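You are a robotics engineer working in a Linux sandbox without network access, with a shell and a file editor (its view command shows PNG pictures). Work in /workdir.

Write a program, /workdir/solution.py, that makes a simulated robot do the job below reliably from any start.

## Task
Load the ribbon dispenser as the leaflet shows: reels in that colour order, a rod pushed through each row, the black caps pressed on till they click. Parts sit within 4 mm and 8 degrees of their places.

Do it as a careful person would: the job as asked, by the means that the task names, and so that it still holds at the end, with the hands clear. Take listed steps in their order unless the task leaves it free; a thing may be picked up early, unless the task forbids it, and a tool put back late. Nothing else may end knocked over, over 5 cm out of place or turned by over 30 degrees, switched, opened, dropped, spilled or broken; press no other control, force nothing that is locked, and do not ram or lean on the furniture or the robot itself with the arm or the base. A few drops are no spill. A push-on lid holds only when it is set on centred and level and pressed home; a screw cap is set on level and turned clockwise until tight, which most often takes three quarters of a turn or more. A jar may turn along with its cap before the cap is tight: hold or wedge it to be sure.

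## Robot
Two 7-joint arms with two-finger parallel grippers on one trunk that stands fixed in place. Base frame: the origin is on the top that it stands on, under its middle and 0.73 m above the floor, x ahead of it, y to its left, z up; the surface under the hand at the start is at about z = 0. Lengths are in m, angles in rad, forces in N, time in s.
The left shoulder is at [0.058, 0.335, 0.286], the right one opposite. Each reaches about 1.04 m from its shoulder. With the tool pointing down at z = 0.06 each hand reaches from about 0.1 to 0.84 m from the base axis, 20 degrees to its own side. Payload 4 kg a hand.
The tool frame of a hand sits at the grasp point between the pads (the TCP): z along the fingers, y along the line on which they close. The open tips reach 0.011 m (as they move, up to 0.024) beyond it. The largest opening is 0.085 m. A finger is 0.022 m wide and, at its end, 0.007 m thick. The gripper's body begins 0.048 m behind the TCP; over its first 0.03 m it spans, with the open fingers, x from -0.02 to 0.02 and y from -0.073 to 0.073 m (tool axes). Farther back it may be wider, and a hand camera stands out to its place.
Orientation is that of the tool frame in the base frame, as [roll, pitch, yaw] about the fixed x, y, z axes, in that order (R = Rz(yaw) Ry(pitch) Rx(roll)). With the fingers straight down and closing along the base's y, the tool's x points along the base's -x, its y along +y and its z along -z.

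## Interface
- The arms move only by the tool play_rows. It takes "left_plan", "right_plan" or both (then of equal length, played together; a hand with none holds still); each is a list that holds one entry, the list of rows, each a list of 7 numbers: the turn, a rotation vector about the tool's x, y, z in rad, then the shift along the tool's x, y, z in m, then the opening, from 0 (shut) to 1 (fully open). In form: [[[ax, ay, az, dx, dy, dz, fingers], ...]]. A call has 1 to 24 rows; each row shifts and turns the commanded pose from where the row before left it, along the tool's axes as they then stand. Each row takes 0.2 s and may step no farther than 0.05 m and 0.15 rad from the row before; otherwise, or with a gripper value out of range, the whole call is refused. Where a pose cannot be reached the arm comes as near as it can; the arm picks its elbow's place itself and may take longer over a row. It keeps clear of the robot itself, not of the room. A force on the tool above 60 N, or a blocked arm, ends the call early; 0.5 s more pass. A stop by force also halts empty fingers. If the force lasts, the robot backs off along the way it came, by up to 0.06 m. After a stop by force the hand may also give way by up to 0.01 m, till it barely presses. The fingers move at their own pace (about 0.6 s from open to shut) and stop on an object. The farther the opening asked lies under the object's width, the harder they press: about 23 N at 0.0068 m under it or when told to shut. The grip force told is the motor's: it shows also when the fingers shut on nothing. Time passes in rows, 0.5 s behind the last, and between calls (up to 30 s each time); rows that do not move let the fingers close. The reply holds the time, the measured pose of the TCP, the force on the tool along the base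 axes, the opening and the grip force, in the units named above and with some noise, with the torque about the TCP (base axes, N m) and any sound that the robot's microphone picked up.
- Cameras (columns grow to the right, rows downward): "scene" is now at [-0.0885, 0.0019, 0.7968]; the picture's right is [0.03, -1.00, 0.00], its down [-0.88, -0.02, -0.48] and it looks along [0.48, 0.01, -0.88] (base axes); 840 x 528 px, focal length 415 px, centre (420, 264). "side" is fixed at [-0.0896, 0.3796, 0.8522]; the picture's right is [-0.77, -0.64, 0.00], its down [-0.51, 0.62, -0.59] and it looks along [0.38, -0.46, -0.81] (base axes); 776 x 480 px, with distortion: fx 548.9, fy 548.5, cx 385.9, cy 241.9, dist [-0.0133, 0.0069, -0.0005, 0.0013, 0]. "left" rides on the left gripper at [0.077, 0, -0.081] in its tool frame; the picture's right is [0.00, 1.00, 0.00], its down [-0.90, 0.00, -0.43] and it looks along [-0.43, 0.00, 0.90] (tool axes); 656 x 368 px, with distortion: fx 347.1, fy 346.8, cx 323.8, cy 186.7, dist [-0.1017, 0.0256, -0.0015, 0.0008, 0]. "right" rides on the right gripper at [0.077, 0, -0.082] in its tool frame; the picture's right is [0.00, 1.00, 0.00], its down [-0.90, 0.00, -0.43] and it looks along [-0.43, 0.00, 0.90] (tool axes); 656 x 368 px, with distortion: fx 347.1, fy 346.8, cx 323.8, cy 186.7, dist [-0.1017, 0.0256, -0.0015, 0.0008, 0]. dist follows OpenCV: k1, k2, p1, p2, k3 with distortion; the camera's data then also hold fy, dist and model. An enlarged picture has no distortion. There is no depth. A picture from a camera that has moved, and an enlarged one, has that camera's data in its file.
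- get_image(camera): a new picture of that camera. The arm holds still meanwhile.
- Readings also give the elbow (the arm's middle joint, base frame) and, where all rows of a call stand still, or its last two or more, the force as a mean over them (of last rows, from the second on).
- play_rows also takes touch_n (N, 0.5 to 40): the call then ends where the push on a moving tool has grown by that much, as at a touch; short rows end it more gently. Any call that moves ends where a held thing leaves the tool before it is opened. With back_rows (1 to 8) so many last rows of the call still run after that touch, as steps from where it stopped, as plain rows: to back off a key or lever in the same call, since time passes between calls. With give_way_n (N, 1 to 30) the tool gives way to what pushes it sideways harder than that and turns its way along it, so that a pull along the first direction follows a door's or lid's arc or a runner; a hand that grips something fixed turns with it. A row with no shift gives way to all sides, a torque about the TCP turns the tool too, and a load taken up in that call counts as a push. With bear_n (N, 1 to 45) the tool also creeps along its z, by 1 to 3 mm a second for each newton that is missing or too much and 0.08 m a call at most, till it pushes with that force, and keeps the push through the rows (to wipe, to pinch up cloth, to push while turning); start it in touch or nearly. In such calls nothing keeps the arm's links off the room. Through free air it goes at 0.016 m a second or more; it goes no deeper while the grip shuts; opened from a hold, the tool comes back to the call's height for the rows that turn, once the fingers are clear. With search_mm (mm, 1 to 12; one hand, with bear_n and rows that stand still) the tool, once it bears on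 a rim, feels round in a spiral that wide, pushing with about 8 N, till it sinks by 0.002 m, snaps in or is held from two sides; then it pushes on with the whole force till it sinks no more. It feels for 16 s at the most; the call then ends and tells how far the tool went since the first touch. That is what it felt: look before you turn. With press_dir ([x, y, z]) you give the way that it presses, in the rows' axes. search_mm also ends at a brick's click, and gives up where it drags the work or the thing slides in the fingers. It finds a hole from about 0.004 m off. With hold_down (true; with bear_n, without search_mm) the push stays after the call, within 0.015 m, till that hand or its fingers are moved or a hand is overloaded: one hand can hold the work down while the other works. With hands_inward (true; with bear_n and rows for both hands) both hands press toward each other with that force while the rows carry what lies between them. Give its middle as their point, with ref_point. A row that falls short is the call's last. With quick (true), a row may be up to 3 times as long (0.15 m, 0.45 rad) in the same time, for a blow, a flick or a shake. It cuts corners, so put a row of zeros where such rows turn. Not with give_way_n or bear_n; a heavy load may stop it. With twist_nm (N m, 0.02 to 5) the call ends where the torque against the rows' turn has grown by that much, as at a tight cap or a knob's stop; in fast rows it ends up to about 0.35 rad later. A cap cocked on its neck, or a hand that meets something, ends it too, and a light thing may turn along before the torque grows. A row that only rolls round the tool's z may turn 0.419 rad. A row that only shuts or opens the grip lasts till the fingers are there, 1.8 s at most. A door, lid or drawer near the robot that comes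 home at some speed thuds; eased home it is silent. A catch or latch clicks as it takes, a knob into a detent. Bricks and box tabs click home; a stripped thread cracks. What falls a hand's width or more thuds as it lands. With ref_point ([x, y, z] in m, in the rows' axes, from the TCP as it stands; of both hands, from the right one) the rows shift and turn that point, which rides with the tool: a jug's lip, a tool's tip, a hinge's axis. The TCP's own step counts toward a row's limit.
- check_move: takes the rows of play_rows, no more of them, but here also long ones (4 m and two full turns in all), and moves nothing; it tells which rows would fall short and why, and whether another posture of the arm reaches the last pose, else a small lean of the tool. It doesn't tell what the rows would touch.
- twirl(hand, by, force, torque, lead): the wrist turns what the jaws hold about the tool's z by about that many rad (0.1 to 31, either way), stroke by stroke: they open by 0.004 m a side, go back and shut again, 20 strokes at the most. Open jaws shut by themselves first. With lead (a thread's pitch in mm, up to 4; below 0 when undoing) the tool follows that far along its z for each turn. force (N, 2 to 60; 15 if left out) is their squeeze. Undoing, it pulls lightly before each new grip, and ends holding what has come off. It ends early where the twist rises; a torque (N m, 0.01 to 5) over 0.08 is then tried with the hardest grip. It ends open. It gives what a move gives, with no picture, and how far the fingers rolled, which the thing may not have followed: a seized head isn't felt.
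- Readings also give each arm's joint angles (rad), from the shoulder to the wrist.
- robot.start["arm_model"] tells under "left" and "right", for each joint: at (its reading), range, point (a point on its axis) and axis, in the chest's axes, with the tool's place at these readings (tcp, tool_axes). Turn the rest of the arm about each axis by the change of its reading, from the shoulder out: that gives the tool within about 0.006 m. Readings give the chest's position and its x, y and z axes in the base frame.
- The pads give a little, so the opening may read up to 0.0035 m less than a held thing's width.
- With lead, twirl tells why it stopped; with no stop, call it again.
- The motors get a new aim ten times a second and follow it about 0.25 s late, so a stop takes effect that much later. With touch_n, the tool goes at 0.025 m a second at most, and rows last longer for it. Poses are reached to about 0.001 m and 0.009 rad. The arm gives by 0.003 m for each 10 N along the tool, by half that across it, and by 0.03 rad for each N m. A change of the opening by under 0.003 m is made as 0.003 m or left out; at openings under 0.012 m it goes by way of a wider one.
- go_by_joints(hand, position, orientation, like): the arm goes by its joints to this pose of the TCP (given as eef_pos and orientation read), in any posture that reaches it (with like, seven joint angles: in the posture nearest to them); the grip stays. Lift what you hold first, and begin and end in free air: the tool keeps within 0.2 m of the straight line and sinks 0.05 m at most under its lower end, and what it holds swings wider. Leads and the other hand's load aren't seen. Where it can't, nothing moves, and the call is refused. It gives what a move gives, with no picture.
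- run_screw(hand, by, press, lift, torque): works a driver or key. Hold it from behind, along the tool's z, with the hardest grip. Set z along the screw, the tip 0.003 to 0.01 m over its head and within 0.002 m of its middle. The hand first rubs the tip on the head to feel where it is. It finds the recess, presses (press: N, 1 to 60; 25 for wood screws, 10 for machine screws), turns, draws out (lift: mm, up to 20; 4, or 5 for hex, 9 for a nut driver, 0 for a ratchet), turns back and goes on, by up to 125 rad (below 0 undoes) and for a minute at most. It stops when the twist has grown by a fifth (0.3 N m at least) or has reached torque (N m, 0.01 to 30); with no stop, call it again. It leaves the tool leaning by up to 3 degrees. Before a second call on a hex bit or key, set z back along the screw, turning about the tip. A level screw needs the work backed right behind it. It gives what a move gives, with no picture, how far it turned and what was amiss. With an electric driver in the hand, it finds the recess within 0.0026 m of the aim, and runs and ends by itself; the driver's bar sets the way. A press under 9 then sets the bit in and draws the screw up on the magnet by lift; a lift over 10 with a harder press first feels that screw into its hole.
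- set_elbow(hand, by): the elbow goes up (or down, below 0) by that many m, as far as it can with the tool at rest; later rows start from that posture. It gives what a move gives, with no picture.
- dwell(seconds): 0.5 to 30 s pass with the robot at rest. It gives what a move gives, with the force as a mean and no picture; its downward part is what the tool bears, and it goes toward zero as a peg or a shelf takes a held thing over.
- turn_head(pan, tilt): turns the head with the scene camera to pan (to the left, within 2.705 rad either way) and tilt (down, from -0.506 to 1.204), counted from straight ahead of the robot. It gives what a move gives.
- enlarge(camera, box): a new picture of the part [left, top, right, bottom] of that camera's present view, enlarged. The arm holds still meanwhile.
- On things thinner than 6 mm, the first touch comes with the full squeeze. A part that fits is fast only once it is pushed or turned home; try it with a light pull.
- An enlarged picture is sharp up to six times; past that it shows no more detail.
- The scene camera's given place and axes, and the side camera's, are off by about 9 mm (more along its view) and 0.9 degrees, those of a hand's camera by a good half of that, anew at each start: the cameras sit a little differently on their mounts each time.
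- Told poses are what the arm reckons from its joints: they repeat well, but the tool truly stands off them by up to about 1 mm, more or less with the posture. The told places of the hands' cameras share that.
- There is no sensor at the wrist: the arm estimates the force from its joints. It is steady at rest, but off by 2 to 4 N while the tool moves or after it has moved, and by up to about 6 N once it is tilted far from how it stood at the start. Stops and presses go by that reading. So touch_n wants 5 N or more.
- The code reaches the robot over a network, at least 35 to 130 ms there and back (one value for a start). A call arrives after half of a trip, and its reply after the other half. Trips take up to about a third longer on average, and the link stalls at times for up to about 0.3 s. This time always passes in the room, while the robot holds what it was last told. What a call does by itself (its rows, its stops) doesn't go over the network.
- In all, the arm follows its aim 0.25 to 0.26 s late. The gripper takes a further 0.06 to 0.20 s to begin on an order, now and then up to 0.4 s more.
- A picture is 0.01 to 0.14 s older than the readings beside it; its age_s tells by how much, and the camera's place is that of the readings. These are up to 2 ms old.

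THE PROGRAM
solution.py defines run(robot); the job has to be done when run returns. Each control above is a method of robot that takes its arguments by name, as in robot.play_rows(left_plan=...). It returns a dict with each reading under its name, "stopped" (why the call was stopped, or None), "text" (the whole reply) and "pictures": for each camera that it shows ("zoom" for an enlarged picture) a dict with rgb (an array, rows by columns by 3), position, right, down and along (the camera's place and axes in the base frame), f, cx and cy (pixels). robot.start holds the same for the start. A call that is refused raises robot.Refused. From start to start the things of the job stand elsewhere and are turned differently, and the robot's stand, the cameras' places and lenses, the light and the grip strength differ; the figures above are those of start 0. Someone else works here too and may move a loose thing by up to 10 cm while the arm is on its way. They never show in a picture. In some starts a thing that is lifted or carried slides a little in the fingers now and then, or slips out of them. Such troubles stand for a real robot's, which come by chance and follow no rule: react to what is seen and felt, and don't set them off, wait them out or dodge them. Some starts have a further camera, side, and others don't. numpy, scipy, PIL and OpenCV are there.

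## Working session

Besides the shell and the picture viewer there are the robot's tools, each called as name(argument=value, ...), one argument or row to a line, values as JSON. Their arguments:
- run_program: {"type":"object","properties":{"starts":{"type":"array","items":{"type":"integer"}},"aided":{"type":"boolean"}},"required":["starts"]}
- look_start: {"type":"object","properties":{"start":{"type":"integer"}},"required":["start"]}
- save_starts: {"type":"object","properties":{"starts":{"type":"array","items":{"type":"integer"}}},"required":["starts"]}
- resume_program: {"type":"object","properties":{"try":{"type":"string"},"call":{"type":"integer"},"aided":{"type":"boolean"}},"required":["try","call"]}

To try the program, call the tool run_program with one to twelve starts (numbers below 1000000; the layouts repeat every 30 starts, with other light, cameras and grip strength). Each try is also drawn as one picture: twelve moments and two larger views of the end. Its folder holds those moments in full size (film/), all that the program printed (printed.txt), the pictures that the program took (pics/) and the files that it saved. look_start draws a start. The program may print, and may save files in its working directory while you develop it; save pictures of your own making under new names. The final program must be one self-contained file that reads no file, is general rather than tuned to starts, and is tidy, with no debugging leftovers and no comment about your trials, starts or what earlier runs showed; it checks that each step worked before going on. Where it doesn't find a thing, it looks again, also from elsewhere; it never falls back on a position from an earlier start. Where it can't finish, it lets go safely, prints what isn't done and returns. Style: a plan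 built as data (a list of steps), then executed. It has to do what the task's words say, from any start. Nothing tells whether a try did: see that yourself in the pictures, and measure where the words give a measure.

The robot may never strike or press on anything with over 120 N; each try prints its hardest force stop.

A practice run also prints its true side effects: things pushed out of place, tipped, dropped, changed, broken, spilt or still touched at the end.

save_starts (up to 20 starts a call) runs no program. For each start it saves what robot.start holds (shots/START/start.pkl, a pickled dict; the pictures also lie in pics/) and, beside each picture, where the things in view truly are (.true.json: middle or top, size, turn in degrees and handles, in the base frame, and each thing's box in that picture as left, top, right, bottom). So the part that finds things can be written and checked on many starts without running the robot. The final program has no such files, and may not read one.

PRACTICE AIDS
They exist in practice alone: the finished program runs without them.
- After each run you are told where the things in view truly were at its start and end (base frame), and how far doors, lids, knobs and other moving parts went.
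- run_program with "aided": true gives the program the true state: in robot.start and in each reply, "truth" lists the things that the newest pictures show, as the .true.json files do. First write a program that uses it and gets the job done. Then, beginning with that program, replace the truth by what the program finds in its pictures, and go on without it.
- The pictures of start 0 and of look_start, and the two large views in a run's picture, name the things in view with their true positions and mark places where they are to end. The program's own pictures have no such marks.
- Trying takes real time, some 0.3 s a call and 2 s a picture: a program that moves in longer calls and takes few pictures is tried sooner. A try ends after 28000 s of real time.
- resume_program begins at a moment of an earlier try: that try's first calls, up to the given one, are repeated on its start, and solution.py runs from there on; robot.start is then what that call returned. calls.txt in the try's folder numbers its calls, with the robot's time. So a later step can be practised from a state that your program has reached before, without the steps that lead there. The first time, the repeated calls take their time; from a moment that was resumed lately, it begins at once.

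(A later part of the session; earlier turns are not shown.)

run_program(
  starts=[1,2,3,4,5,7,8,9],
  aided=true,
)

```text
start 1: the program ran to its end; ended at 154 s after 180 calls; force stops 0; side effects: none; picture: runs/010_start1/film.png
truly, at the start (base frame, m): green ribbon reel middle [0.292, 0.346, 0.036], turned 0.0 degrees; teal ribbon reel middle [0.387, 0.19, 0.036], turned 0.0 degrees; blue ribbon reel middle [0.292, 0.242, 0.036], turned 0.0 degrees; purple ribbon reel middle [0.387, 0.294, 0.036], turned 0.0 degrees; wooden rod middle [0.253, -0.188, 0.027], turned -157.0 degrees; pink ribbon reel middle [0.292, 0.294, 0.036], turned 0.0 degrees; red ribbon reel middle [0.387, 0.346, 0.036], turned 0.0 degrees; orange ribbon reel middle [0.292, 0.19, 0.036], turned 0.0 degrees; yellow ribbon reel middle [0.387, 0.242, 0.036], turned 0.0 degrees; wooden rod middle [0.211, -0.188, 0.027], turned -157.0 degrees; black end cap middle [0.222, 0.154, 0.022], turned 0.0 degrees; black end cap middle [0.222, 0.209, 0.022], turned 0.0 degrees; ribbon dispenser middle [0.335, 0.03, 0.036], turned -90.0 degrees; ribbon leaflet middle [0.599, -0.017, 0.133], turned -86.0 degrees; ribbon work board middle [0.325, 0.03, 0.013], turned -90.0 degrees
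truly, at the end (base frame, m): green ribbon reel middle [0.202, 0.275, 0.022], turned 54.0 degrees; teal ribbon reel middle [0.387, 0.19, 0.036], turned 0.0 degrees; blue ribbon reel middle [0.291, 0.219, 0.036], turned -3.0 degrees; purple ribbon reel middle [0.387, 0.294, 0.036], turned 0.0 degrees; wooden rod middle [0.375, -0.055, 0.039], turned -141.0 degrees; pink ribbon reel middle [0.3, 0.274, 0.028], turned 66.0 degrees; red ribbon reel middle [0.387, 0.346, 0.036], turned 0.0 degrees; orange ribbon reel middle [0.292, 0.19, 0.036], turned 0.0 degrees; yellow ribbon reel middle [0.387, 0.242, 0.036], turned 0.0 degrees; wooden rod middle [0.211, -0.188, 0.026], turned -170.0 degrees; black end cap middle [0.222, 0.154, 0.022], turned 0.0 degrees; black end cap middle [0.222, 0.209, 0.022], turned 0.0 degrees; ribbon dispenser middle [0.335, 0.03, 0.036], turned -90.0 degrees; ribbon work board middle [0.325, 0.03, 0.013], turned -90.0 degrees; ribbon leaflet middle [0.599, -0.017, 0.133], turned -86.0 degrees
.5] w 0.02 0.0 t 138.4  q7 1.173 el [ 0.2  -0.14  0.64]
r [ 0.2155 -0.1974  0.044 ] e [159.9 133.2  33.3] [-0.051 -0.242 -0.003] F [-1.2 -0.3 -0.5] w 0.02 0.1 t 139.2  q7 1.173 el [ 0.2  -0.14  0.64]
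r [ 0.2155 -0.1974  0.084 ] e [159.6 133.   -6.5] [-0.051 -0.242 -0.003] F [-0.8 -0.2 -0.4] w 0.0 25.4 t 141.0  q7 1.173 el [ 0.2  -0.14  0.64]
r [ 0.295 -0.155  0.061] e [80.1 90.6 16.6] [ 0.    -0.002  0.003] F [-0.8 -0.2 -0.5] w 0.0 24.8 t 141.8  q7 1.173 el [ 0.2  -0.14  0.64]
   SLID wooden rod1 [-131.6 -164.6   32.3] 87 0.0
LOST wooden rod1 {'name': 'wooden rod', 'centre': [0.211, -0.188, 0.026], 'size': [0.02, 0.02, 0.183], 'yaw': -170.0, 'tilt': 87, 'foot_top_z': [0.01, 0.043]}
l [0.222 0.154 0.092] e [56.5 88.8 14.1] [-0.056 -0.    -0.056] F [ 1.2 -0.2 -1.4] w 0.0335 0.0 t 143.3  q7 -3.063 el [ 0.28 -0.03  0.29]
l [0.223 0.159 0.072] e [53.6 83.1 33. ] [-0.057 -0.05  -0.055] F [ 1.2 -0.3 -1.1] w 0.0335 0.1 t 144.2  q7 -3.063 el [ 0.28 -0.03  0.29]
l [0.223 0.159 0.042] e [50.8 81.1 60.8] [-0.057 -0.05  -0.055] F [ 0.8  0.5 -0.9] w 0.0335 0.0 t 145.0  q7 -3.065 el [ 0.28 -0.03  0.29]
l [0.223 0.159 0.102] e [49.2 79.1  1.1] [-0.057 -0.05  -0.055] F [ 1.   0.5 -0.9] w 0.0 24.5 t 147.0  q7 -3.067 el [ 0.27 -0.03  0.29]
l [0.375  0.136  0.0615] e [-102.8  102.3   41.5] [-0.056 -0.    -0.056] F [ 1.   0.5 -0.9] w 0.0 25.1 t 147.8  q7 -3.067 el [ 0.27 -0.03  0.29]
   SLID black end cap0 [77.3 45.5 65.7] 90 0.0
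LOST black end cap0 {'name': 'black end cap', 'centre': [0.222, 0.154, 0.022], 'size': [0.02, 0.019, 0.018], 'yaw': 0.0, 'tilt': 90, 'foot_top_z': [0.01, 0.034]}
l [0.222 0.209 0.092] e [46.3 28.1 10. ] [-0.059 -0.12  -0.053] F [ 0.5  0.3 -1.3] w 0.034 0.1 t 149.3  q7 -3.065 el [ 0.27 -0.04  0.29]
l [0.2258 0.214  0.0716] e [38.7 23.2 28.3] [-0.063 -0.173 -0.049] F [ 0.3  0.1 -1.3] w 0.034 0.0 t 150.2  q7 -3.061 el [ 0.27 -0.04  0.29]
l [0.2258 0.214  0.0416] e [35.5 23.3 55.2] [-0.062 -0.164 -0.049] F [ 0.3 -0.1 -0.6] w 0.034 0.1 t 151.1  q7 -3.058 el [ 0.27 -0.03  0.28]
l [0.2258 0.214  0.1016] e [32.9 22.  -4.7] [-0.053 -0.155 -0.05 ] F [ 0.1 -0.2  0. ] w 0.0 24.8 t 153.1  q7 -3.07 el [ 0.26 -0.04  0.28]
l [0.295  0.136  0.0615] e [-36.4 100.1  35.3] [-0.048  0.035 -0.055] F [ 0.1 -0.2  0. ] w 0.0 25.1 t 153.9  q7 -3.07 el [ 0.26 -0.04  0.28]
   SLID black end cap1 [20.3 32.5 57.3] 90 0.0
LOST black end cap1 {'name': 'black end cap', 'centre': [0.222, 0.209, 0.022], 'size': [0.02, 0.019, 0.018], 'yaw': 0.0, 'tilt': 90, 'foot_top_z': [0.01, 0.034]}

start 2: the program ran to its end; ended at 206 s after 212 calls; force stops 0; side effects: rb green is still touched; picture: runs/010_start2/film.png
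truly, at the start (base frame, m): green ribbon reel middle [0.242, 0.296, 0.036], turned 0.0 degrees; teal ribbon reel middle [0.337, 0.14, 0.036], turned 0.0 degrees; blue ribbon reel middle [0.242, 0.192, 0.036], turned 0.0 degrees; purple ribbon reel middle [0.337, 0.244, 0.036], turned 0.0 degrees; wooden rod middle [0.203, -0.238, 0.027], turned -157.0 degrees; pink ribbon reel middle [0.242, 0.244, 0.036], turned 0.0 degrees; red ribbon reel middle [0.337, 0.296, 0.036], turned 0.0 degrees; orange ribbon reel middle [0.242, 0.14, 0.036], turned 0.0 degrees; yellow ribbon reel middle [0.337, 0.192, 0.036], turned 0.0 degrees; wooden rod middle [0.161, -0.238, 0.027], turned -157.0 degrees; black end cap middle [0.172, 0.104, 0.022], turned 0.0 degrees; black end cap middle [0.172, 0.159, 0.022], turned 0.0 degrees; ribbon leaflet middle [0.558, 0.0, 0.133], turned -89.0 degrees; ribbon dispenser middle [0.285, -0.02, 0.036], turned -90.0 degrees; ribbon work board middle [0.275, -0.02, 0.013], turned -90.0 degrees
truly, at the end (base frame, m): green ribbon reel middle [0.227, 0.26, 0.083], turned -175.0 degrees; teal ribbon reel middle [0.337, 0.141, 0.036], turned 0.0 degrees; blue ribbon reel middle [0.242, 0.192, 0.036], turned 0.0 degrees; purple ribbon reel middle [0.337, 0.245, 0.036], turned 0.0 degrees; wooden rod middle [0.326, -0.132, 0.035], turned -150.0 degrees; pink ribbon reel middle [0.244, 0.271, 0.027], turned 68.0 degrees; red ribbon reel middle [0.337, 0.297, 0.036], turned 0.0 degrees; orange ribbon reel middle [0.242, 0.14, 0.036], turned 0.0 degrees; yellow ribbon reel middle [0.337, 0.193, 0.036], turned 0.0 degrees; wooden rod middle [0.244, -0.129, 0.035], turned -172.0 degrees; black end cap middle [0.172, 0.104, 0.022], turned 0.0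 degrees; black end cap middle [0.172, 0.159, 0.022], turned 0.0 degrees; ribbon dispenser middle [0.285, -0.019, 0.036], turned -90.0 degrees; ribbon work board middle [0.275, -0.019, 0.013], turned -90.0 degrees; ribbon leaflet middle [0.558, 0.0, 0.133], turned -89.0 degrees
F [0.6 1.3 1. ] w 0.0471 44.2 t 122.6  q7 -3.063 el [ 0.27 -0.04  0.27]
l [0.172 0.109 0.102] e [ 62.3 131.1  -3. ] [-0.037  0.163 -0.034] F [1.  1.6 0.9] w 0.0471 45.1 t 124.1  q7 -3.063 el [ 0.27 -0.04  0.27]
l [0.325  0.086  0.0615] e [-90.1 153.2  37.4] [-0.038  0.152 -0.034] F [-0.7  1.2  1.2] w 0.0471 44.9 t 124.9  q7 -3.067 el [ 0.27 -0.04  0.27]
   SLID black end cap0 [128.9  45.5  70.2] 90 0.0471
l [0.325  0.064  0.0615] e [-88.9 172.1  36.2] [-0.046  0.14  -0.042] F [0.5 2.8 4.7] w 0.0471 44.8 t 132.7  q7 -3.061 el [ 0.27 -0.04  0.27]
cap 13 None 1.7 -9.4
l [0.2361 0.2361 0.0977] e [-1.8 27.1  2.7] [-0.007  0.002 -0.   ] F [0.2 1.1 1.6] w 0.0471 44.5 t 152.8  q7 -3.021 el [ 0.28 -0.02  0.32]
l [0.2343 0.2732 0.1604] e [  0.3  -6.1 -61.1] [-0.029  0.131 -0.025] F [-1.3  0.6  4.4] w 0.0471 44.5 t 153.7  q7 -3.019 el [ 0.29 -0.02  0.31]
   MOVED done green ribbon reel [0.232, 0.235, 0.084] [0.232, 0.263, 0.084] -178.0 88 t 153.7 154.7
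   MOVED done pink ribbon reel [0.24, 0.243, 0.036] [0.24, 0.259, 0.037] 68.0 132 t 153.7 154.7
l [0.172 0.159 0.092] e [57.5 97.2  8.3] [-0.028 -0.011 -0.024] F [1.9 3.  9.7] w 0.0471 44.3 t 155.6  q7 -3.056 el [ 0.27 -0.03  0.31]
   MOVED over green ribbon reel [0.232, 0.263, 0.084] [0.227, 0.252, 0.085] -177.0 88 t 155.6 154.7
   MOVED over pink ribbon reel [0.24, 0.259, 0.037] [0.238, 0.253, 0.038] 67.0 119 t 155.6 154.7
l [0.1768 0.164  0.0714] e [52.4 92.2 28.7] [-0.029 -0.1   -0.021] F [1.3 3.2 9. ] w 0.0471 44.9 t 156.4  q7 -3.056 el [ 0.27 -0.03  0.31]
l [0.1768 0.164  0.0414] e [52.4 92.2 58.6] [-0.029 -0.1   -0.021] F [1.3 3.5 8.5] w 0.0471 45.0 t 157.2  q7 -3.056 el [ 0.27 -0.03  0.31]
l [0.1768 0.164  0.1014] e [52.3 92.2 -1.6] [-0.029 -0.1   -0.021] F [1.3 3.3 8.1] w 0.0471 44.7 t 158.7  q7 -3.056 el [ 0.27 -0.03  0.3 ]
l [0.245  0.086  0.0615] e [-15.9 170.2  38.2] [-0.026  0.14  -0.024] F [1.5 3.5 7.6] w 0.0471 44.4 t 159.5  q7 -3.056 el [ 0.27 -0.03  0.3 ]
   SLID black end cap1 [91.2 43.2 67.3] 90 0.0471
l [0.245  0.064  0.0615] e [-15.5 187.4  36.9] [-0.026  0.14  -0.024] F [1.1 2.1 1.4] w 0.0471 44.8 t 184.8  q7 -3.065 el [ 0.27 -0.04  0.3 ]
cap 13 None 1.9 -10.5
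l [0.2295 0.2614 0.1584] e [  0.2   2.7 -60.2] [-0.013  0.14  -0.01 ] F [-0.7  0.5  0.6] w 0.0471 44.8 t 205.2  q7 -3.061 el [ 0.28 -0.03  0.31]
   MOVED done green ribbon reel [0.227, 0.252, 0.084] [0.227, 0.26, 0.083] -175.0 87 t 205.2 206.2
   MOVED done pink ribbon reel [0.239, 0.253, 0.037] [0.244, 0.271, 0.027] 68.0 167 t 205.2 206.2

start 3: the program ran to its end; ended at 189 s after 209 calls; force stops 0; side effects: rb blue on the floor; picture: runs/010_start3/film.png
truly, at the start (base frame, m): green ribbon reel middle [0.292, 0.396, 0.036], turned 0.0 degrees; teal ribbon reel middle [0.387, 0.24, 0.036], turned 0.0 degrees; blue ribbon reel middle [0.292, 0.292, 0.036], turned 0.0 degrees; purple ribbon reel middle [0.387, 0.344, 0.036], turned 0.0 degrees; wooden rod middle [0.253, -0.138, 0.027], turned -157.0 degrees; pink ribbon reel middle [0.292, 0.344, 0.036], turned 0.0 degrees; red ribbon reel middle [0.387, 0.396, 0.036], turned 0.0 degrees; orange ribbon reel middle [0.292, 0.24, 0.036], turned 0.0 degrees; yellow ribbon reel middle [0.387, 0.292, 0.036], turned 0.0 degrees; wooden rod middle [0.211, -0.138, 0.027], turned -157.0 degrees; black end cap middle [0.222, 0.204, 0.022], turned 0.0 degrees; black end cap middle [0.222, 0.259, 0.022], turned 0.0 degrees; ribbon dispenser middle [0.335, 0.08, 0.036], turned -90.0 degrees; ribbon leaflet middle [0.596, 0.028, 0.133], turned -93.0 degrees; ribbon work board middle [0.325, 0.08, 0.013], turned -90.0 degrees
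truly, at the end (base frame, m): green ribbon reel middle [0.291, 0.253, 0.036], turned 7.0 degrees; teal ribbon reel middle [0.387, 0.24, 0.036], turned 0.0 degrees; blue ribbon reel middle [-0.267, 0.185, -0.72], turned 68.0 degrees; purple ribbon reel middle [0.387, 0.344, 0.036], turned 0.0 degrees; wooden rod middle [0.374, -0.052, 0.033], turned -164.0 degrees; pink ribbon reel middle [0.339, 0.261, 0.036], turned -6.0 degrees; red ribbon reel middle [0.387, 0.442, 0.018], turned 86.0 degrees; orange ribbon reel middle [0.291, 0.23, 0.036], turned -175.0 degrees; yellow ribbon reel middle [0.387, 0.292, 0.036], turned 0.0 degrees; wooden rod middle [0.295, -0.023, 0.036], turned -143.0 degrees; black end cap middle [0.222, 0.204, 0.022], turned 0.0 degrees; black end cap middle [0.222, 0.259, 0.022], turned 0.0 degrees; ribbon dispenser middle [0.335, 0.08, 0.036], turned -90.0 degrees; ribbon work board middle [0.325, 0.08, 0.013], turned -90.0 degrees; ribbon leaflet middle [0.596, 0.028, 0.133], turned -93.0 degrees
0.0077 31.3 t 148.6  q7 -0.063 el [ 0.4  -0.32  0.54]
rod stuck [-1.00e-04  4.49e-02 -4.00e-04]
r [ 0.3749 -0.0601  0.1056] e [  0.4  -0.5 -40.6] [0.002 0.    0.   ] F [-2.5 -2.5 -2. ] w 0.0205 0.0 t 150.5  q7 -0.054 el [ 0.39 -0.33  0.54]
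wooden rod0 [-0.001 -0.059 -0.009] [ 0.0012 -0.0474  0.0017]
r [ 0.295 -0.007  0.061] e [ -0.7 -23.8  -0.9] [-0.     0.004  0.   ] F [-2.4 -1.1  0.1] w 0.0077 31.0 t 170.8  q7 0.367 el [ 0.24 -0.19  0.64]
rod stuck [-0.0007  0.0742 -0.0009]
r [ 0.2943 -0.0308  0.1051] e [  0.6  -0.4 -34.3] [-0.     0.002  0.002] F [-2.3 -2.3 -0.3] w 0.0205 0.0 t 172.5  q7 0.379 el [ 0.24 -0.19  0.64]
wooden rod1 [-0.    -0.03  -0.006] [ 0.0006 -0.0711  0.0009]
l [0.222 0.204 0.092] e [79.5 75.7 32. ] [-0.005 -0.078 -0.017] F [0.5 1.  2.7] w 0.0343 0.0 t 178.5  q7 -3.067 el [ 0.32 -0.    0.3 ]
l [0.2256 0.209  0.0717] e [69.3 66.8 48.2] [-0.006 -0.136 -0.015] F [0.  1.4 2. ] w 0.0343 0.1 t 179.4  q7 -3.067 el [ 0.31 -0.01  0.29]
l [0.2256 0.209  0.0417] e [62.7 63.  72. ] [-0.008 -0.129 -0.016] F [-0.8  0.3  2. ] w 0.0343 0.0 t 180.5  q7 -3.065 el [ 0.31 -0.01  0.29]
l [0.2256 0.209  0.1017] e [55.3 57.8 11.2] [-0.01  -0.12  -0.015] F [-0.5  1.6  1.5] w 0.0 22.4 t 182.4  q7 -3.07 el [ 0.3  -0.01  0.28]
l [0.375  0.186  0.0615] e [-93.9  80.8  51.4] [-0.009  0.062 -0.015] F [-0.6  1.6  1.5] w 0.0 22.4 t 183.2  q7 -3.07 el [ 0.3  -0.01  0.28]
   SLID black end cap0 [57.9 52.4 74.9] 90 0.0
LOST black end cap0 {'name': 'black end cap', 'centre': [0.222, 0.204, 0.022], 'size': [0.02, 0.019, 0.018], 'yaw': 0.0, 'tilt': 90, 'foot_top_z': [0.01, 0.034]}
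l [0.222 0.259 0.092] e [48.2  6.1 17.1] [-0.015 -0.114 -0.015] F [-2.4  0.   1.1] w 0.0341 0.0 t 184.1  q7 -3.058 el [ 0.3  -0.02  0.28]
l [0.2273 0.264  0.0713] e [43.1  1.2 37.9] [-0.013 -0.184 -0.015] F [-2.5  0.   1. ] w 0.0341 0.1 t 184.9  q7 -3.058 el [ 0.3  -0.02  0.28]
l [0.2273 0.264  0.0413] e [43.1  1.2 67.9] [-0.013 -0.184 -0.015] F [-2.5  0.   1. ] w 0.0341 0.1 t 185.7  q7 -3.058 el [ 0.3  -0.02  0.28]
l [0.2273 0.264  0.1013] e [42.2  0.9  7.8] [-0.015 -0.184 -0.015] F [-1.7 -0.2  0.1] w 0.0 25.5 t 187.6  q7 -3.056 el [ 0.3  -0.02  0.29]
l [0.295  0.186  0.0615] e [-25.5  79.   47.6] [-0.011  0.086 -0.016] F [-1.6 -0.2  0.1] w 0.0 25.4 t 188.4  q7 -3.056 el [ 0.3  -0.02  0.29]
   SLID black end cap1 [ 0.7 39.8 70.9] 90 0.0
LOST black end cap1 {'name': 'black end cap', 'centre': [0.222, 0.259, 0.022], 'size': [0.02, 0.019, 0.018], 'yaw': 0.0, 'tilt': 90, 'foot_top_z': [0.01, 0.034]}

start 4: the program ran to its end; ended at 201 s after 212 calls; force stops 0; side effects: rb green is still touched; picture: runs/010_start4/film.png
truly, at the start (base frame, m): green ribbon reel middle [0.242, 0.296, 0.036], turned 0.0 degrees; teal ribbon reel middle [0.337, 0.14, 0.036], turned 0.0 degrees; blue ribbon reel middle [0.242, 0.192, 0.036], turned 0.0 degrees; purple ribbon reel middle [0.337, 0.244, 0.036], turned 0.0 degrees; wooden rod middle [0.203, -0.238, 0.027], turned -157.0 degrees; pink ribbon reel middle [0.242, 0.244, 0.036], turned 0.0 degrees; red ribbon reel middle [0.337, 0.296, 0.036], turned 0.0 degrees; orange ribbon reel middle [0.242, 0.14, 0.036], turned 0.0 degrees; yellow ribbon reel middle [0.337, 0.192, 0.036], turned 0.0 degrees; wooden rod middle [0.161, -0.238, 0.027], turned -157.0 degrees; black end cap middle [0.172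, 0.104, 0.022], turned 0.0 degrees; black end cap middle [0.172, 0.159, 0.022], turned 0.0 degrees; ribbon leaflet middle [0.554, 0.026, 0.133], turned -87.0 degrees; ribbon dispenser middle [0.285, -0.02, 0.036], turned -90.0 degrees; ribbon work board middle [0.275, -0.02, 0.013], turned -90.0 degrees
truly, at the end (base frame, m): green ribbon reel middle [0.227, 0.261, 0.08], turned -172.0 degrees; teal ribbon reel middle [0.337, 0.141, 0.036], turned 0.0 degrees; blue ribbon reel middle [0.242, 0.192, 0.036], turned 0.0 degrees; purple ribbon reel middle [0.337, 0.245, 0.036], turned 0.0 degrees; wooden rod middle [0.326, -0.129, 0.035], turned -150.0 degrees; pink ribbon reel middle [0.244, 0.274, 0.03], turned 71.0 degrees; red ribbon reel middle [0.337, 0.297, 0.036], turned 0.0 degrees; orange ribbon reel middle [0.242, 0.14, 0.036], turned 0.0 degrees; yellow ribbon reel middle [0.337, 0.193, 0.036], turned 0.0 degrees; wooden rod middle [0.245, -0.126, 0.036], turned -171.0 degrees; black end cap middle [0.172, 0.104, 0.022], turned 0.0 degrees; black end cap middle [0.172, 0.159, 0.022], turned 0.0 degrees; ribbon dispenser middle [0.285, -0.019, 0.036], turned -90.0 degrees; ribbon work board middle [0.275, -0.02, 0.013], turned -90.0 degrees; ribbon leaflet middle [0.554, 0.026, 0.133], turned -87.0 degrees
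q7 -3.06 el [ 0.27 -0.03  0.27]
l [0.172 0.109 0.102] e [ 63.1 132.2  -2.1] [-0.038  0.162 -0.031] F [-1.2  0.8  0.6] w 0.0474 34.0 t 120.3  q7 -3.06 el [ 0.27 -0.03  0.27]
l [0.325  0.086  0.0615] e [-89.9 155.2  38.4] [-0.038  0.162 -0.031] F [-1.4  1.   0.5] w 0.0474 33.9 t 121.1  q7 -3.06 el [ 0.27 -0.03  0.27]
   SLID black end cap0 [130.7  45.   71.8] 90 0.0474
l [0.325  0.064  0.0615] e [-89.4 173.7  36.3] [-0.048  0.145 -0.039] F [-0.6  2.7  0.6] w 0.0474 33.7 t 128.9  q7 -3.053 el [ 0.27 -0.04  0.27]
cap 13 None 0.7 -8.6
l [0.2356 0.2377 0.0978] e [-1.5 26.1  2.8] [-0.005  0.004 -0.001] F [ 0.5 -1.4 -0.2] w 0.0474 33.9 t 148.5  q7 -3.019 el [ 0.29 -0.02  0.32]
l [0.2341 0.2738 0.1606] e [  0.6  -5.3 -62.9] [-0.027  0.131 -0.023] F [-0.4 -1.3 -0.3] w 0.0474 33.9 t 149.4  q7 -3.033 el [ 0.28 -0.03  0.32]
   MOVED done green ribbon reel [0.232, 0.236, 0.084] [0.233, 0.263, 0.082] -174.0 86 t 149.4 150.4
   MOVED done wooden rod0 [0.326, -0.132, 0.035] [0.326, -0.129, 0.035] -150.0 81 t 149.4 150.4
   MOVED done pink ribbon reel [0.24, 0.244, 0.036] [0.244, 0.274, 0.03] 71.0 180 t 149.4 150.4
l [0.172 0.159 0.092] e [57.2 98.3  5.6] [-0.028 -0.01  -0.021] F [0.8 2.  0.5] w 0.0474 34.0 t 151.2  q7 -3.053 el [ 0.27 -0.03  0.31]
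   MOVED over green ribbon reel [0.233, 0.263, 0.082] [0.227, 0.253, 0.082] -174.0 86 t 151.2 150.4
l [0.1768 0.164  0.0714] e [52.1 93.5 26. ] [-0.029 -0.1   -0.02 ] F [0.2 1.3 0.4] w 0.0474 34.0 t 152.0  q7 -3.053 el [ 0.27 -0.03  0.31]
l [0.1768 0.164  0.0414] e [52.1 93.5 55.9] [-0.029 -0.1   -0.02 ] F [0.2 1.4 0.3] w 0.0474 33.8 t 152.7  q7 -3.053 el [ 0.27 -0.03  0.31]
l [0.1768 0.164  0.1014] e [52.1 93.5 -4.1] [-0.029 -0.1   -0.02 ] F [0.3 1.4 0.5] w 0.0474 33.5 t 154.2  q7 -3.053 el [ 0.27 -0.03  0.31]
l [0.245  0.086  0.0615] e [-16.1 171.5  35.8] [-0.026  0.14  -0.023] F [0.2 1.5 0.5] w 0.0474 33.5 t 155.0  q7 -3.053 el [ 0.27 -0.03  0.31]
   SLID black end cap1 [92.5 43.4 64.9] 90 0.0474
l [0.245  0.064  0.0615] e [-15.3 185.9  33.9] [-0.026  0.149 -0.023] F [-0.6  1.9 -1.6] w 0.0474 33.5 t 180.3  q7 -3.065 el [ 0.27 -0.04  0.29]
cap 13 None 1.8 -9.7
l [0.2297 0.2499 0.0954] e [ 0.2 10.6 -0.1] [0. 0. 0.] F [-1.2 -1.7 -0.6] w 0.0474 33.5 t 199.4  q7 -3.042 el [ 0.28 -0.03  0.3 ]
l [0.2299 0.2705 0.1553] e [ -0.4  -4.8 -59.8] [-0.014  0.149 -0.006] F [ 0.3 -0.2 -1.1] w 0.0474 33.9 t 200.3  q7 -3.044 el [ 0.28 -0.03  0.3 ]
   MOVED done green ribbon reel [0.227, 0.253, 0.082] [0.227, 0.261, 0.08] -172.0 86 t 200.3 201.3

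start 5: the program ran to its end; ended at 146 s after 180 calls; force stops 0; side effects: none; picture: runs/010_start5/film.png
truly, at the start (base frame, m): green ribbon reel middle [0.292, 0.346, 0.036], turned 0.0 degrees; teal ribbon reel middle [0.387, 0.19, 0.036], turned 0.0 degrees; blue ribbon reel middle [0.292, 0.242, 0.036], turned 0.0 degrees; purple ribbon reel middle [0.387, 0.294, 0.036], turned 0.0 degrees; wooden rod middle [0.253, -0.187, 0.027], turned -157.0 degrees; pink ribbon reel middle [0.292, 0.294, 0.036], turned 0.0 degrees; red ribbon reel middle [0.387, 0.346, 0.036], turned 0.0 degrees; orange ribbon reel middle [0.292, 0.19, 0.036], turned 0.0 degrees; yellow ribbon reel middle [0.387, 0.242, 0.036], turned 0.0 degrees; wooden rod middle [0.211, -0.188, 0.027], turned -157.0 degrees; black end cap middle [0.222, 0.154, 0.022], turned 0.0 degrees; black end cap middle [0.222, 0.209, 0.022], turned 0.0 degrees; ribbon dispenser middle [0.335, 0.03, 0.036], turned -90.0 degrees; ribbon leaflet middle [0.601, 0.055, 0.133], turned -89.0 degrees; ribbon work board middle [0.325, 0.03, 0.013], turned -90.0 degrees
truly, at the end (base frame, m): green ribbon reel middle [0.183, 0.251, 0.02], turned 99.0 degrees; teal ribbon reel middle [0.387, 0.19, 0.036], turned 0.0 degrees; blue ribbon reel middle [0.292, 0.218, 0.036], turned 1.0 degrees; purple ribbon reel middle [0.387, 0.294, 0.036], turned 0.0 degrees; wooden rod middle [0.375, -0.055, 0.039], turned -143.0 degrees; pink ribbon reel middle [0.303, 0.27, 0.029], turned 54.0 degrees; red ribbon reel middle [0.387, 0.346, 0.036], turned 0.0 degrees; orange ribbon reel middle [0.292, 0.19, 0.036], turned 0.0 degrees; yellow ribbon reel middle [0.387, 0.242, 0.036], turned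 0.0 degrees; wooden rod middle [0.211, -0.188, 0.026], turned -170.0 degrees; black end cap middle [0.222, 0.154, 0.022], turned 0.0 degrees; black end cap middle [0.222, 0.209, 0.022], turned 0.0 degrees; ribbon dispenser middle [0.335, 0.03, 0.036], turned -90.0 degrees; ribbon work board middle [0.325, 0.03, 0.013], turned -90.0 degrees; ribbon leaflet middle [0.601, 0.055, 0.133], turned -89.0 degrees
2  2.6 -1.7] w 0.02 0.2 t 130.9  q7 1.168 el [ 0.2  -0.14  0.64]
r [ 0.2155 -0.1974  0.044 ] e [160.5 133.7  32. ] [-0.049 -0.241 -0.01 ] F [ 0.1  2.6 -1.8] w 0.02 0.1 t 131.6  q7 1.168 el [ 0.2  -0.14  0.64]
r [ 0.2155 -0.1974  0.084 ] e [160.5 133.7  -8. ] [-0.049 -0.241 -0.01 ] F [ 0.2  2.6 -1.8] w 0.0 20.0 t 133.8  q7 1.168 el [ 0.2  -0.14  0.64]
r [ 0.295 -0.155  0.061] e [81.  91.3 15. ] [ 0.003 -0.002 -0.004] F [ 0.2  2.6 -1.8] w 0.0 20.0 t 134.6  q7 1.168 el [ 0.2  -0.14  0.64]
   SLID wooden rod1 [-133.6 -164.6   30.4] 87 0.0
LOST wooden rod1 {'name': 'wooden rod', 'centre': [0.211, -0.188, 0.026], 'size': [0.02, 0.02, 0.183], 'yaw': -170.0, 'tilt': 87, 'foot_top_z': [0.01, 0.043]}
l [0.222 0.154 0.092] e [55.9 88.9 13.5] [-0.052 -0.002 -0.058] F [ 0.1  0.7 -0.7] w 0.0336 0.1 t 135.9  q7 -3.07 el [ 0.28 -0.03  0.29]
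l [0.223 0.159 0.072] e [52.2 81.8 32.3] [-0.055 -0.051 -0.056] F [ 1.  -0.1  0.1] w 0.0336 0.1 t 136.7  q7 -3.063 el [ 0.28 -0.03  0.29]
l [0.223 0.159 0.042] e [50.6 80.6 60.2] [-0.054 -0.052 -0.056] F [0.6 0.5 0.7] w 0.0336 0.1 t 137.5  q7 -3.065 el [ 0.27 -0.03  0.29]
l [0.223 0.159 0.102] e [48.8 80.   0.2] [-0.054 -0.052 -0.056] F [ 0.7 -0.6 -0.1] w 0.0 20.7 t 139.6  q7 -3.063 el [ 0.27 -0.03  0.29]
l [0.375  0.136  0.0615] e [-103.2  102.3   40.6] [-0.052 -0.002 -0.057] F [ 0.6  0.9 -0.3] w 0.0 20.6 t 140.4  q7 -3.067 el [ 0.27 -0.03  0.29]
   SLID black end cap0 [77.7 45.2 64.4] 90 0.0
LOST black end cap0 {'name': 'black end cap', 'centre': [0.222, 0.154, 0.022], 'size': [0.02, 0.019, 0.018], 'yaw': 0.0, 'tilt': 90, 'foot_top_z': [0.01, 0.034]}
l [0.222 0.209 0.092] e [45.  28.4  9.6] [-0.059 -0.113 -0.054] F [0.5 0.7 0.3] w 0.034 0.1 t 141.8  q7 -3.061 el [ 0.27 -0.04  0.29]
l [0.2258 0.214  0.0716] e [38.2 22.8 27.8] [-0.063 -0.175 -0.051] F [0.4 0.1 0.5] w 0.034 0.2 t 142.6  q7 -3.06 el [ 0.27 -0.03  0.29]
l [0.2258 0.214  0.0416] e [34.3 22.5 54.5] [-0.056 -0.164 -0.051] F [ 0.3  0.5 -0.4] w 0.034 0.0 t 143.4  q7 -3.063 el [ 0.27 -0.04  0.28]
l [0.2258 0.214  0.1016] e [32.3 23.  -5.6] [-0.058 -0.157 -0.043] F [ 0.8  0.9 -0.2] w 0.0 20.2 t 145.3  q7 -3.065 el [ 0.27 -0.04  0.28]
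l [0.295  0.136  0.0615] e [-36.5  99.8  34.6] [-0.053  0.034 -0.048] F [ 0.   0.5 -0.2] w 0.0 20.6 t 146.1  q7 -3.068 el [ 0.27 -0.04  0.28]
   SLID black end cap1 [19.5 32.7 56.6] 90 0.0
LOST black end cap1 {'name': 'black end cap', 'centre': [0.222, 0.209, 0.022], 'size': [0.02, 0.019, 0.018], 'yaw': 0.0, 'tilt': 90, 'foot_top_z': [0.01, 0.034]}

start 7: the program ran to its end; ended at 159 s after 180 calls; force stops 0; side effects: none; picture: runs/010_start7/film.png
truly, at the start (base frame, m): green ribbon reel middle [0.292, 0.346, 0.036], turned 0.0 degrees; teal ribbon reel middle [0.387, 0.19, 0.036], turned 0.0 degrees; blue ribbon reel middle [0.292, 0.242, 0.036], turned 0.0 degrees; purple ribbon reel middle [0.387, 0.294, 0.036], turned 0.0 degrees; wooden rod middle [0.253, -0.187, 0.027], turned -157.0 degrees; pink ribbon reel middle [0.292, 0.294, 0.036], turned 0.0 degrees; red ribbon reel middle [0.387, 0.346, 0.036], turned 0.0 degrees; orange ribbon reel middle [0.292, 0.19, 0.036], turned 0.0 degrees; yellow ribbon reel middle [0.387, 0.242, 0.036], turned 0.0 degrees; wooden rod middle [0.211, -0.188, 0.027], turned -157.0 degrees; black end cap middle [0.222, 0.154, 0.022], turned 0.0 degrees; black end cap middle [0.222, 0.209, 0.022], turned 0.0 degrees; ribbon dispenser middle [0.335, 0.03, 0.036], turned -90.0 degrees; ribbon work board middle [0.325, 0.03, 0.013], turned -90.0 degrees; ribbon leaflet middle [0.611, -0.013, 0.133], turned -91.0 degrees
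truly, at the end (base frame, m): green ribbon reel middle [0.26, 0.257, 0.029], turned 96.0 degrees; teal ribbon reel middle [0.387, 0.19, 0.036], turned 0.0 degrees; blue ribbon reel middle [0.288, 0.218, 0.036], turned 180.0 degrees; purple ribbon reel middle [0.387, 0.294, 0.036], turned 0.0 degrees; wooden rod middle [0.375, -0.053, 0.039], turned -143.0 degrees; pink ribbon reel middle [0.32, 0.272, 0.029], turned 70.0 degrees; red ribbon reel middle [0.387, 0.346, 0.036], turned 0.0 degrees; orange ribbon reel middle [0.292, 0.19, 0.036], turned 0.0 degrees; yellow ribbon reel middle [0.387, 0.242, 0.036], turned 0.0 degrees; wooden rod middle [0.211, -0.188, 0.026], turned -170.0 degrees; black end cap middle [0.222, 0.154, 0.022], turned 0.0 degrees; black end cap middle [0.222, 0.209, 0.022], turned 0.0 degrees; ribbon dispenser middle [0.335, 0.03, 0.036], turned -90.0 degrees; ribbon work board middle [0.325, 0.03, 0.013], turned -90.0 degrees; ribbon leaflet middle [0.611, -0.013, 0.133], turned -91.0 degrees
F [0.1 0.  1. ] w 0.02 0.1 t 142.0  q7 1.169 el [ 0.2  -0.14  0.64]
r [ 0.2155 -0.1974  0.044 ] e [159.1 136.6  37.7] [-0.048 -0.238 -0.004] F [0.1 0.  0.9] w 0.02 0.1 t 142.8  q7 1.169 el [ 0.2  -0.14  0.64]
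r [ 0.2155 -0.1974  0.084 ] e [159.1 136.6  -2.3] [-0.048 -0.238 -0.004] F [0.1 0.  1. ] w 0.0 21.9 t 144.7  q7 1.169 el [ 0.2  -0.14  0.64]
r [ 0.295 -0.155  0.061] e [79.6 94.2 20.7] [0.004 0.002 0.002] F [0.1 0.  1. ] w 0.0 22.0 t 145.5  q7 1.169 el [ 0.2  -0.14  0.64]
   SLID wooden rod1 [-135.6 -163.8   36.5] 87 0.0
LOST wooden rod1 {'name': 'wooden rod', 'centre': [0.211, -0.188, 0.026], 'size': [0.02, 0.02, 0.183], 'yaw': -170.0, 'tilt': 87, 'foot_top_z': [0.01, 0.043]}
l [0.222 0.154 0.092] e [55.9 87.8 13.4] [-0.052  0.001 -0.059] F [-0.3  0.9 -0.6] w 0.0336 0.0 t 147.1  q7 -3.07 el [ 0.28 -0.03  0.29]
l [0.223 0.159 0.072] e [52.6 80.9 33.3] [-0.053 -0.05  -0.058] F [-0.7  1.2 -0.9] w 0.0336 0.0 t 148.1  q7 -3.072 el [ 0.27 -0.03  0.29]
l [0.223 0.159 0.042] e [50.1 79.3 60.7] [-0.053 -0.05  -0.058] F [-0.8  1.1 -1.3] w 0.0336 0.0 t 148.9  q7 -3.072 el [ 0.27 -0.03  0.29]
l [0.223 0.159 0.102] e [47.6 78.   0.8] [-0.053 -0.05  -0.058] F [-0.7  1.2 -1.5] w 0.0 22.0 t 151.3  q7 -3.074 el [ 0.27 -0.04  0.29]
l [0.375  0.136  0.0615] e [-104.4  101.    41.3] [-0.052 -0.    -0.059] F [-0.6  1.2 -1.6] w 0.0 22.0 t 152.2  q7 -3.074 el [ 0.27 -0.03  0.29]
   SLID black end cap0 [76.4 43.7 65.1] 90 0.0
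LOST black end cap0 {'name': 'black end cap', 'centre': [0.222, 0.154, 0.022], 'size': [0.02, 0.019, 0.018], 'yaw': 0.0, 'tilt': 90, 'foot_top_z': [0.01, 0.034]}
l [0.222 0.209 0.092] e [44.3 26.9  9.9] [-0.056 -0.12  -0.056] F [-0.2  0.6 -0.7] w 0.034 0.1 t 153.8  q7 -3.07 el [ 0.27 -0.04  0.29]
l [0.2258 0.214  0.0716] e [37.4 21.9 28.7] [-0.055 -0.175 -0.053] F [-0.8  0.5 -0.4] w 0.034 0.0 t 154.7  q7 -3.072 el [ 0.26 -0.04  0.29]
l [0.2258 0.214  0.0416] e [34.2 22.  55.4] [-0.063 -0.166 -0.051] F [-0.7  0.6 -0.1] w 0.034 0.0 t 155.6  q7 -3.061 el [ 0.27 -0.04  0.29]
l [0.2258 0.214  0.1016] e [31.5 21.3 -4.9] [-0.058 -0.157 -0.052] F [-0.7  0.5  0. ] w 0.0 21.8 t 157.4  q7 -3.056 el [ 0.27 -0.04  0.28]
l [0.295  0.136  0.0615] e [-37.8  99.3  35.3] [-0.055  0.033 -0.057] F [-0.6  0.5  0. ] w 0.0 21.5 t 158.2  q7 -3.054 el [ 0.27 -0.04  0.28]
   SLID black end cap1 [19.  31.2 57.3] 90 0.0
LOST black end cap1 {'name': 'black end cap', 'centre': [0.222, 0.209, 0.022], 'size': [0.02, 0.019, 0.018], 'yaw': 0.0, 'tilt': 90, 'foot_top_z': [0.01, 0.034]}

start 8: the program ran to its end; ended at 310 s after 328 calls; force stops 0; side effects: none; picture: runs/010_start8/film.png
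truly, at the start (base frame, m): green ribbon reel middle [0.292, 0.246, 0.036], turned 0.0 degrees; teal ribbon reel middle [0.387, 0.09, 0.036], turned 0.0 degrees; blue ribbon reel middle [0.292, 0.142, 0.036], turned 0.0 degrees; purple ribbon reel middle [0.387, 0.194, 0.036], turned 0.0 degrees; wooden rod middle [0.253, -0.287, 0.027], turned -157.0 degrees; pink ribbon reel middle [0.292, 0.194, 0.036], turned 0.0 degrees; red ribbon reel middle [0.387, 0.246, 0.036], turned 0.0 degrees; orange ribbon reel middle [0.292, 0.09, 0.036], turned 0.0 degrees; yellow ribbon reel middle [0.387, 0.142, 0.036], turned 0.0 degrees; wooden rod middle [0.211, -0.288, 0.027], turned -157.0 degrees; black end cap middle [0.222, 0.054, 0.022], turned 0.0 degrees; black end cap middle [0.222, 0.109, 0.022], turned 0.0 degrees; ribbon dispenser middle [0.335, -0.07, 0.036], turned -90.0 degrees; ribbon leaflet middle [0.59, -0.088, 0.133], turned -89.0 degrees; ribbon work board middle [0.325, -0.07, 0.013], turned -90.0 degrees
truly, at the end (base frame, m): green ribbon reel middle [0.329, 0.064, 0.027], turned 42.0 degrees; teal ribbon reel middle [0.292, 0.027, 0.036], turned -175.0 degrees; blue ribbon reel middle [0.245, 0.021, 0.036], turned -175.0 degrees; purple ribbon reel middle [0.113, 0.013, 0.024], turned -177.0 degrees; wooden rod middle [0.375, -0.147, 0.04], turned -142.0 degrees; pink ribbon reel middle [0.062, 0.033, 0.024], turned -26.0 degrees; red ribbon reel middle [0.482, -0.063, 0.023], turned 129.0 degrees; orange ribbon reel middle [0.371, 0.03, 0.034], turned 107.0 degrees; yellow ribbon reel middle [0.403, 0.054, 0.026], turned 81.0 degrees; wooden rod middle [0.294, -0.148, 0.04], turned -169.0 degrees; black end cap middle [0.222, 0.054, 0.022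], turned 0.0 degrees; black end cap middle [0.222, 0.109, 0.022], turned 0.0 degrees; ribbon dispenser middle [0.335, -0.07, 0.036], turned -90.0 degrees; ribbon work board middle [0.325, -0.07, 0.013], turned -90.0 degrees; ribbon leaflet middle [0.59, -0.088, 0.133], turned -89.0 degrees
 28.5 t 246.3  q7 -0.45 el [0.42 0.35 0.5 ]
l [ 0.295  -0.0208  0.0524] e [19.4 68.1 45.2] [-0.06  -0.018  0.057] F [ 0.5  0.4 -0.1] w 0.0476 28.8 t 247.3  q7 -0.447 el [0.42 0.34 0.5 ]
l [ 0.295  -0.0238  0.0744] e [20.1 70.4 23. ] [-0.07  -0.017  0.057] F [-1.   0.5 -1.7] w 0.0476 28.9 t 248.1  q7 -0.445 el [0.42 0.35 0.5 ]
l [ 0.295  -0.0238  0.0524] e [21.  69.2 45. ] [-0.07  -0.017  0.057] F [-1.4  0.5 -0.3] w 0.0476 28.8 t 248.9  q7 -0.449 el [0.42 0.35 0.5 ]
dy green ribbon reel -1.5
l [0.316  0.0454 0.1524] e [  1.4   1.3 -17.4] [-0.03  -0.007  0.025] F [-0.2 -1.1 -1.4] w 0.0584 0.0 t 251.0  q7 -0.36 el [0.42 0.35 0.51]
   MOVED reels teal ribbon reel [0.296, 0.028, 0.036] [0.292, 0.027, 0.036] -175.0 90 t 252.4 2.3
wooden rod0 [ 0.    -0.005 -0.002] [ 0.0002 -0.0484  0.0006]
wooden rod1 [-0.001 -0.005 -0.002] [ 0.     -0.0483  0.0004]
l [0.222 0.054 0.092] e [38.6 34.8 15.6] [ 0.002 -0.004 -0.   ] F [ 0.4  0.1 -0.9] w 0.0344 0.1 t 298.9  q7 -0.466 el [0.39 0.34 0.55]
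l [0.222 0.059 0.072] e [39.  29.3 35.7] [ 0.    -0.002  0.002] F [-0.9 -0.3  0.5] w 0.0344 0.1 t 299.8  q7 -0.45 el [0.39 0.34 0.55]
l [0.222 0.059 0.042] e [38.7 29.  64.7] [-0.002  0.001 -0.   ] F [-0.6  0.2  0.5] w 0.0344 0.0 t 300.6  q7 -0.464 el [0.39 0.34 0.54]
l [0.222 0.059 0.102] e [38.4 28.3  4.4] [-0.007 -0.     0.007] F [0.6 0.4 0.6] w 0.0 23.3 t 302.4  q7 -0.473 el [0.39 0.35 0.54]
l [0.375  0.036  0.0615] e [-34.9  17.   42.4] [-0.007 -0.002  0.007] F [-0.1  0.9 -0.1] w 0.0 23.1 t 303.5  q7 -0.307 el [0.43 0.35 0.48]
   SLID black end cap0 [ -7.4 118.2  61.7] 90 0.0
LOST black end cap0 {'name': 'black end cap', 'centre': [0.222, 0.054, 0.022], 'size': [0.02, 0.019, 0.018], 'yaw': 0.0, 'tilt': 90, 'foot_top_z': [0.01, 0.033]}
l [0.222 0.109 0.092] e [ 38.2 -17.1   4.2] [-0.007 -0.005  0.009] F [-0.2 -0.4  0. ] w 0.034 0.1 t 305.0  q7 -0.525 el [0.4  0.34 0.53]
l [0.222 0.114 0.072] e [ 34.1 -19.1  21.1] [-0.015 -0.003  0.011] F [ 1.6 -0.5  1. ] w 0.034 0.0 t 305.9  q7 -0.543 el [0.4  0.35 0.53]
l [0.222 0.114 0.042] e [ 33.9 -18.7  49.7] [-0.015 -0.003  0.009] F [-0.6 -0.8  2.3] w 0.034 0.0 t 306.7  q7 -0.548 el [0.4  0.35 0.53]
l [0.295  0.036  0.0615] e [-61.5  69.5  40. ] [-0.014 -0.008  0.009] F [-2.   0.4 -0.8] w 0.0 23.5 t 309.8  q7 -0.548 el [0.37 0.34 0.57]
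   SLID black end cap1 [-9.7 12.1 59.4] 90 0.0
LOST black end cap1 {'name': 'black end cap', 'centre': [0.222, 0.109, 0.022], 'size': [0.02, 0.019, 0.018], 'yaw': 0.0, 'tilt': 90, 'foot_top_z': [0.01, 0.033]}

start 9: the program ran to its end; ended at 131 s after 159 calls; force stops 0; side effects: rb green on the floor; picture: runs/010_start9/film.png
truly, at the start (base frame, m): green ribbon reel middle [0.292, 0.296, 0.036], turned 0.0 degrees; teal ribbon reel middle [0.387, 0.14, 0.036], turned 0.0 degrees; blue ribbon reel middle [0.292, 0.192, 0.036], turned 0.0 degrees; purple ribbon reel middle [0.387, 0.244, 0.036], turned 0.0 degrees; wooden rod middle [0.253, -0.238, 0.027], turned -157.0 degrees; pink ribbon reel middle [0.292, 0.244, 0.036], turned 0.0 degrees; red ribbon reel middle [0.387, 0.296, 0.036], turned 0.0 degrees; orange ribbon reel middle [0.292, 0.14, 0.036], turned 0.0 degrees; yellow ribbon reel middle [0.387, 0.192, 0.036], turned 0.0 degrees; wooden rod middle [0.211, -0.238, 0.027], turned -157.0 degrees; black end cap middle [0.222, 0.104, 0.022], turned 0.0 degrees; black end cap middle [0.222, 0.159, 0.022], turned 0.0 degrees; ribbon dispenser middle [0.335, -0.02, 0.036], turned -90.0 degrees; ribbon leaflet middle [0.584, -0.005, 0.133], turned -92.0 degrees; ribbon work board middle [0.325, -0.02, 0.013], turned -90.0 degrees
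truly, at the end (base frame, m): green ribbon reel middle [0.014, -2.212, -0.706], turned 85.0 degrees; teal ribbon reel middle [0.387, 0.14, 0.036], turned 0.0 degrees; blue ribbon reel middle [0.292, 0.192, 0.036], turned 0.0 degrees; purple ribbon reel middle [0.387, 0.244, 0.036], turned 0.0 degrees; wooden rod middle [0.375, -0.099, 0.04], turned -129.0 degrees; pink ribbon reel middle [0.292, 0.244, 0.036], turned 0.0 degrees; red ribbon reel middle [0.387, 0.296, 0.036], turned 0.0 degrees; orange ribbon reel middle [0.292, 0.14, 0.036], turned 0.0 degrees; yellow ribbon reel middle [0.387, 0.192, 0.036], turned 0.0 degrees; wooden rod middle [0.295, -0.128, 0.035], turned -162.0 degrees; black end cap middle [0.222, 0.104, 0.022], turned 0.0 degrees; black end cap middle [0.222, 0.159, 0.022], turned 0.0 degrees; ribbon dispenser middle [0.335, -0.02, 0.036], turned -90.0 degrees; ribbon work board middle [0.325, -0.02, 0.013], turned -90.0 degrees; ribbon leaflet middle [0.584, -0.005, 0.133], turned -92.0 degrees
.0 90 t 79.7 81.7
   MOVED over green ribbon reel [-0.13, -1.026, -0.706] [-0.126, -1.059, -0.706] -83.0 90 t 79.7 81.7
   MOVED carried green ribbon reel [-0.126, -1.059, -0.706] [0.014, -2.212, -0.706] 85.0 90 t 79.7 88.7
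wooden rod0 [ 0.    -0.006 -0.002] [ 0.0002 -0.0532 -0.0001]
r [ 0.295 -0.107  0.061] e [  0.3 -28.9  -0.5] [ 0.004 -0.002  0.003] F [-0.9 -2.8  0.2] w 0.0079 26.1 t 113.1  q7 1.033 el [ 0.2  -0.2   0.66]
rod stuck [ 0.0003  0.0691 -0.0005]
r [ 0.2953 -0.1359  0.1055] e [ -0.1   0.5 -41.6] [ 0.004 -0.002  0.003] F [ 0.1 -1.7 -0.8] w 0.0196 0.0 t 115.0  q7 1.03 el [ 0.2  -0.21  0.66]
wooden rod1 [-0.    -0.035 -0.007] [ 0.0004 -0.079   0.0006]
l [0.222 0.104 0.092] e [ 45.8 123.4   5.9] [-0.073 -0.001 -0.091] F [-2.3  0.1 -1. ] w 0.0337 0.1 t 121.3  q7 -3.063 el [ 0.26 -0.04  0.29]
l [0.222 0.109 0.072] e [ 44.3 116.5  25.9] [-0.073 -0.003 -0.09 ] F [-2.6  0.7 -1.7] w 0.0337 0.1 t 122.1  q7 -3.067 el [ 0.26 -0.04  0.29]
l [0.222 0.109 0.042] e [ 43.3 117.4  55.3] [-0.073 -0.003 -0.09 ] F [-1.6 -0.1 -1.3] w 0.0337 0.2 t 122.8  q7 -3.063 el [ 0.26 -0.04  0.29]
l [0.222 0.109 0.102] e [ 43.1 116.2  -4.7] [-0.073 -0.003 -0.09 ] F [-1.4  0.  -0.8] w 0.0 21.0 t 124.7  q7 -3.067 el [ 0.26 -0.04  0.29]
l [0.375  0.086  0.0615] e [-109.9  139.2   35.8] [-0.073 -0.003 -0.09 ] F [-1.5  0.  -0.7] w 0.0 21.6 t 125.5  q7 -3.067 el [ 0.26 -0.04  0.29]
   SLID black end cap0 [113.8  32.6  64. ] 90 0.0
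LOST black end cap0 {'name': 'black end cap', 'centre': [0.222, 0.104, 0.022], 'size': [0.02, 0.019, 0.018], 'yaw': 0.0, 'tilt': 90, 'foot_top_z': [0.01, 0.033]}
l [0.222 0.159 0.092] e [43.1 66.2  5.3] [-0.073 -0.003 -0.09 ] F [-1.5  0.1 -0.8] w 0.0341 0.0 t 126.8  q7 -3.067 el [ 0.26 -0.04  0.29]
l [0.2234 0.164  0.072 ] e [40.4 60.6 25.3] [-0.076 -0.073 -0.087] F [-1.3 -0.1 -0.2] w 0.0341 0.0 t 127.7  q7 -3.067 el [ 0.26 -0.04  0.29]
l [0.2234 0.164  0.042 ] e [39.5 60.9 54.8] [-0.075 -0.068 -0.094] F [-0.1 -0.4  0. ] w 0.0341 0.1 t 128.5  q7 -3.063 el [ 0.26 -0.04  0.29]
l [0.2234 0.164  0.102 ] e [38.3 60.6 -5.1] [-0.074 -0.065 -0.097] F [-1.3 -0.5 -1.3] w 0.0 20.5 t 130.4  q7 -3.061 el [ 0.25 -0.04  0.29]
l [0.295  0.086  0.0615] e [-33.2 138.6  35.5] [-0.072  0.005 -0.097] F [-1.3 -0.5 -1.3] w 0.0 21.0 t 131.2  q7 -3.063 el [ 0.25 -0.04  0.29]
   SLID black end cap1 [58.6 33.1 59.8] 90 0.0
LOST black end cap1 {'name': 'black end cap', 'centre': [0.222, 0.159, 0.022], 'size': [0.02, 0.019, 0.018], 'yaw': 0.0, 'tilt': 90, 'foot_top_z': [0.01, 0.033]}
```

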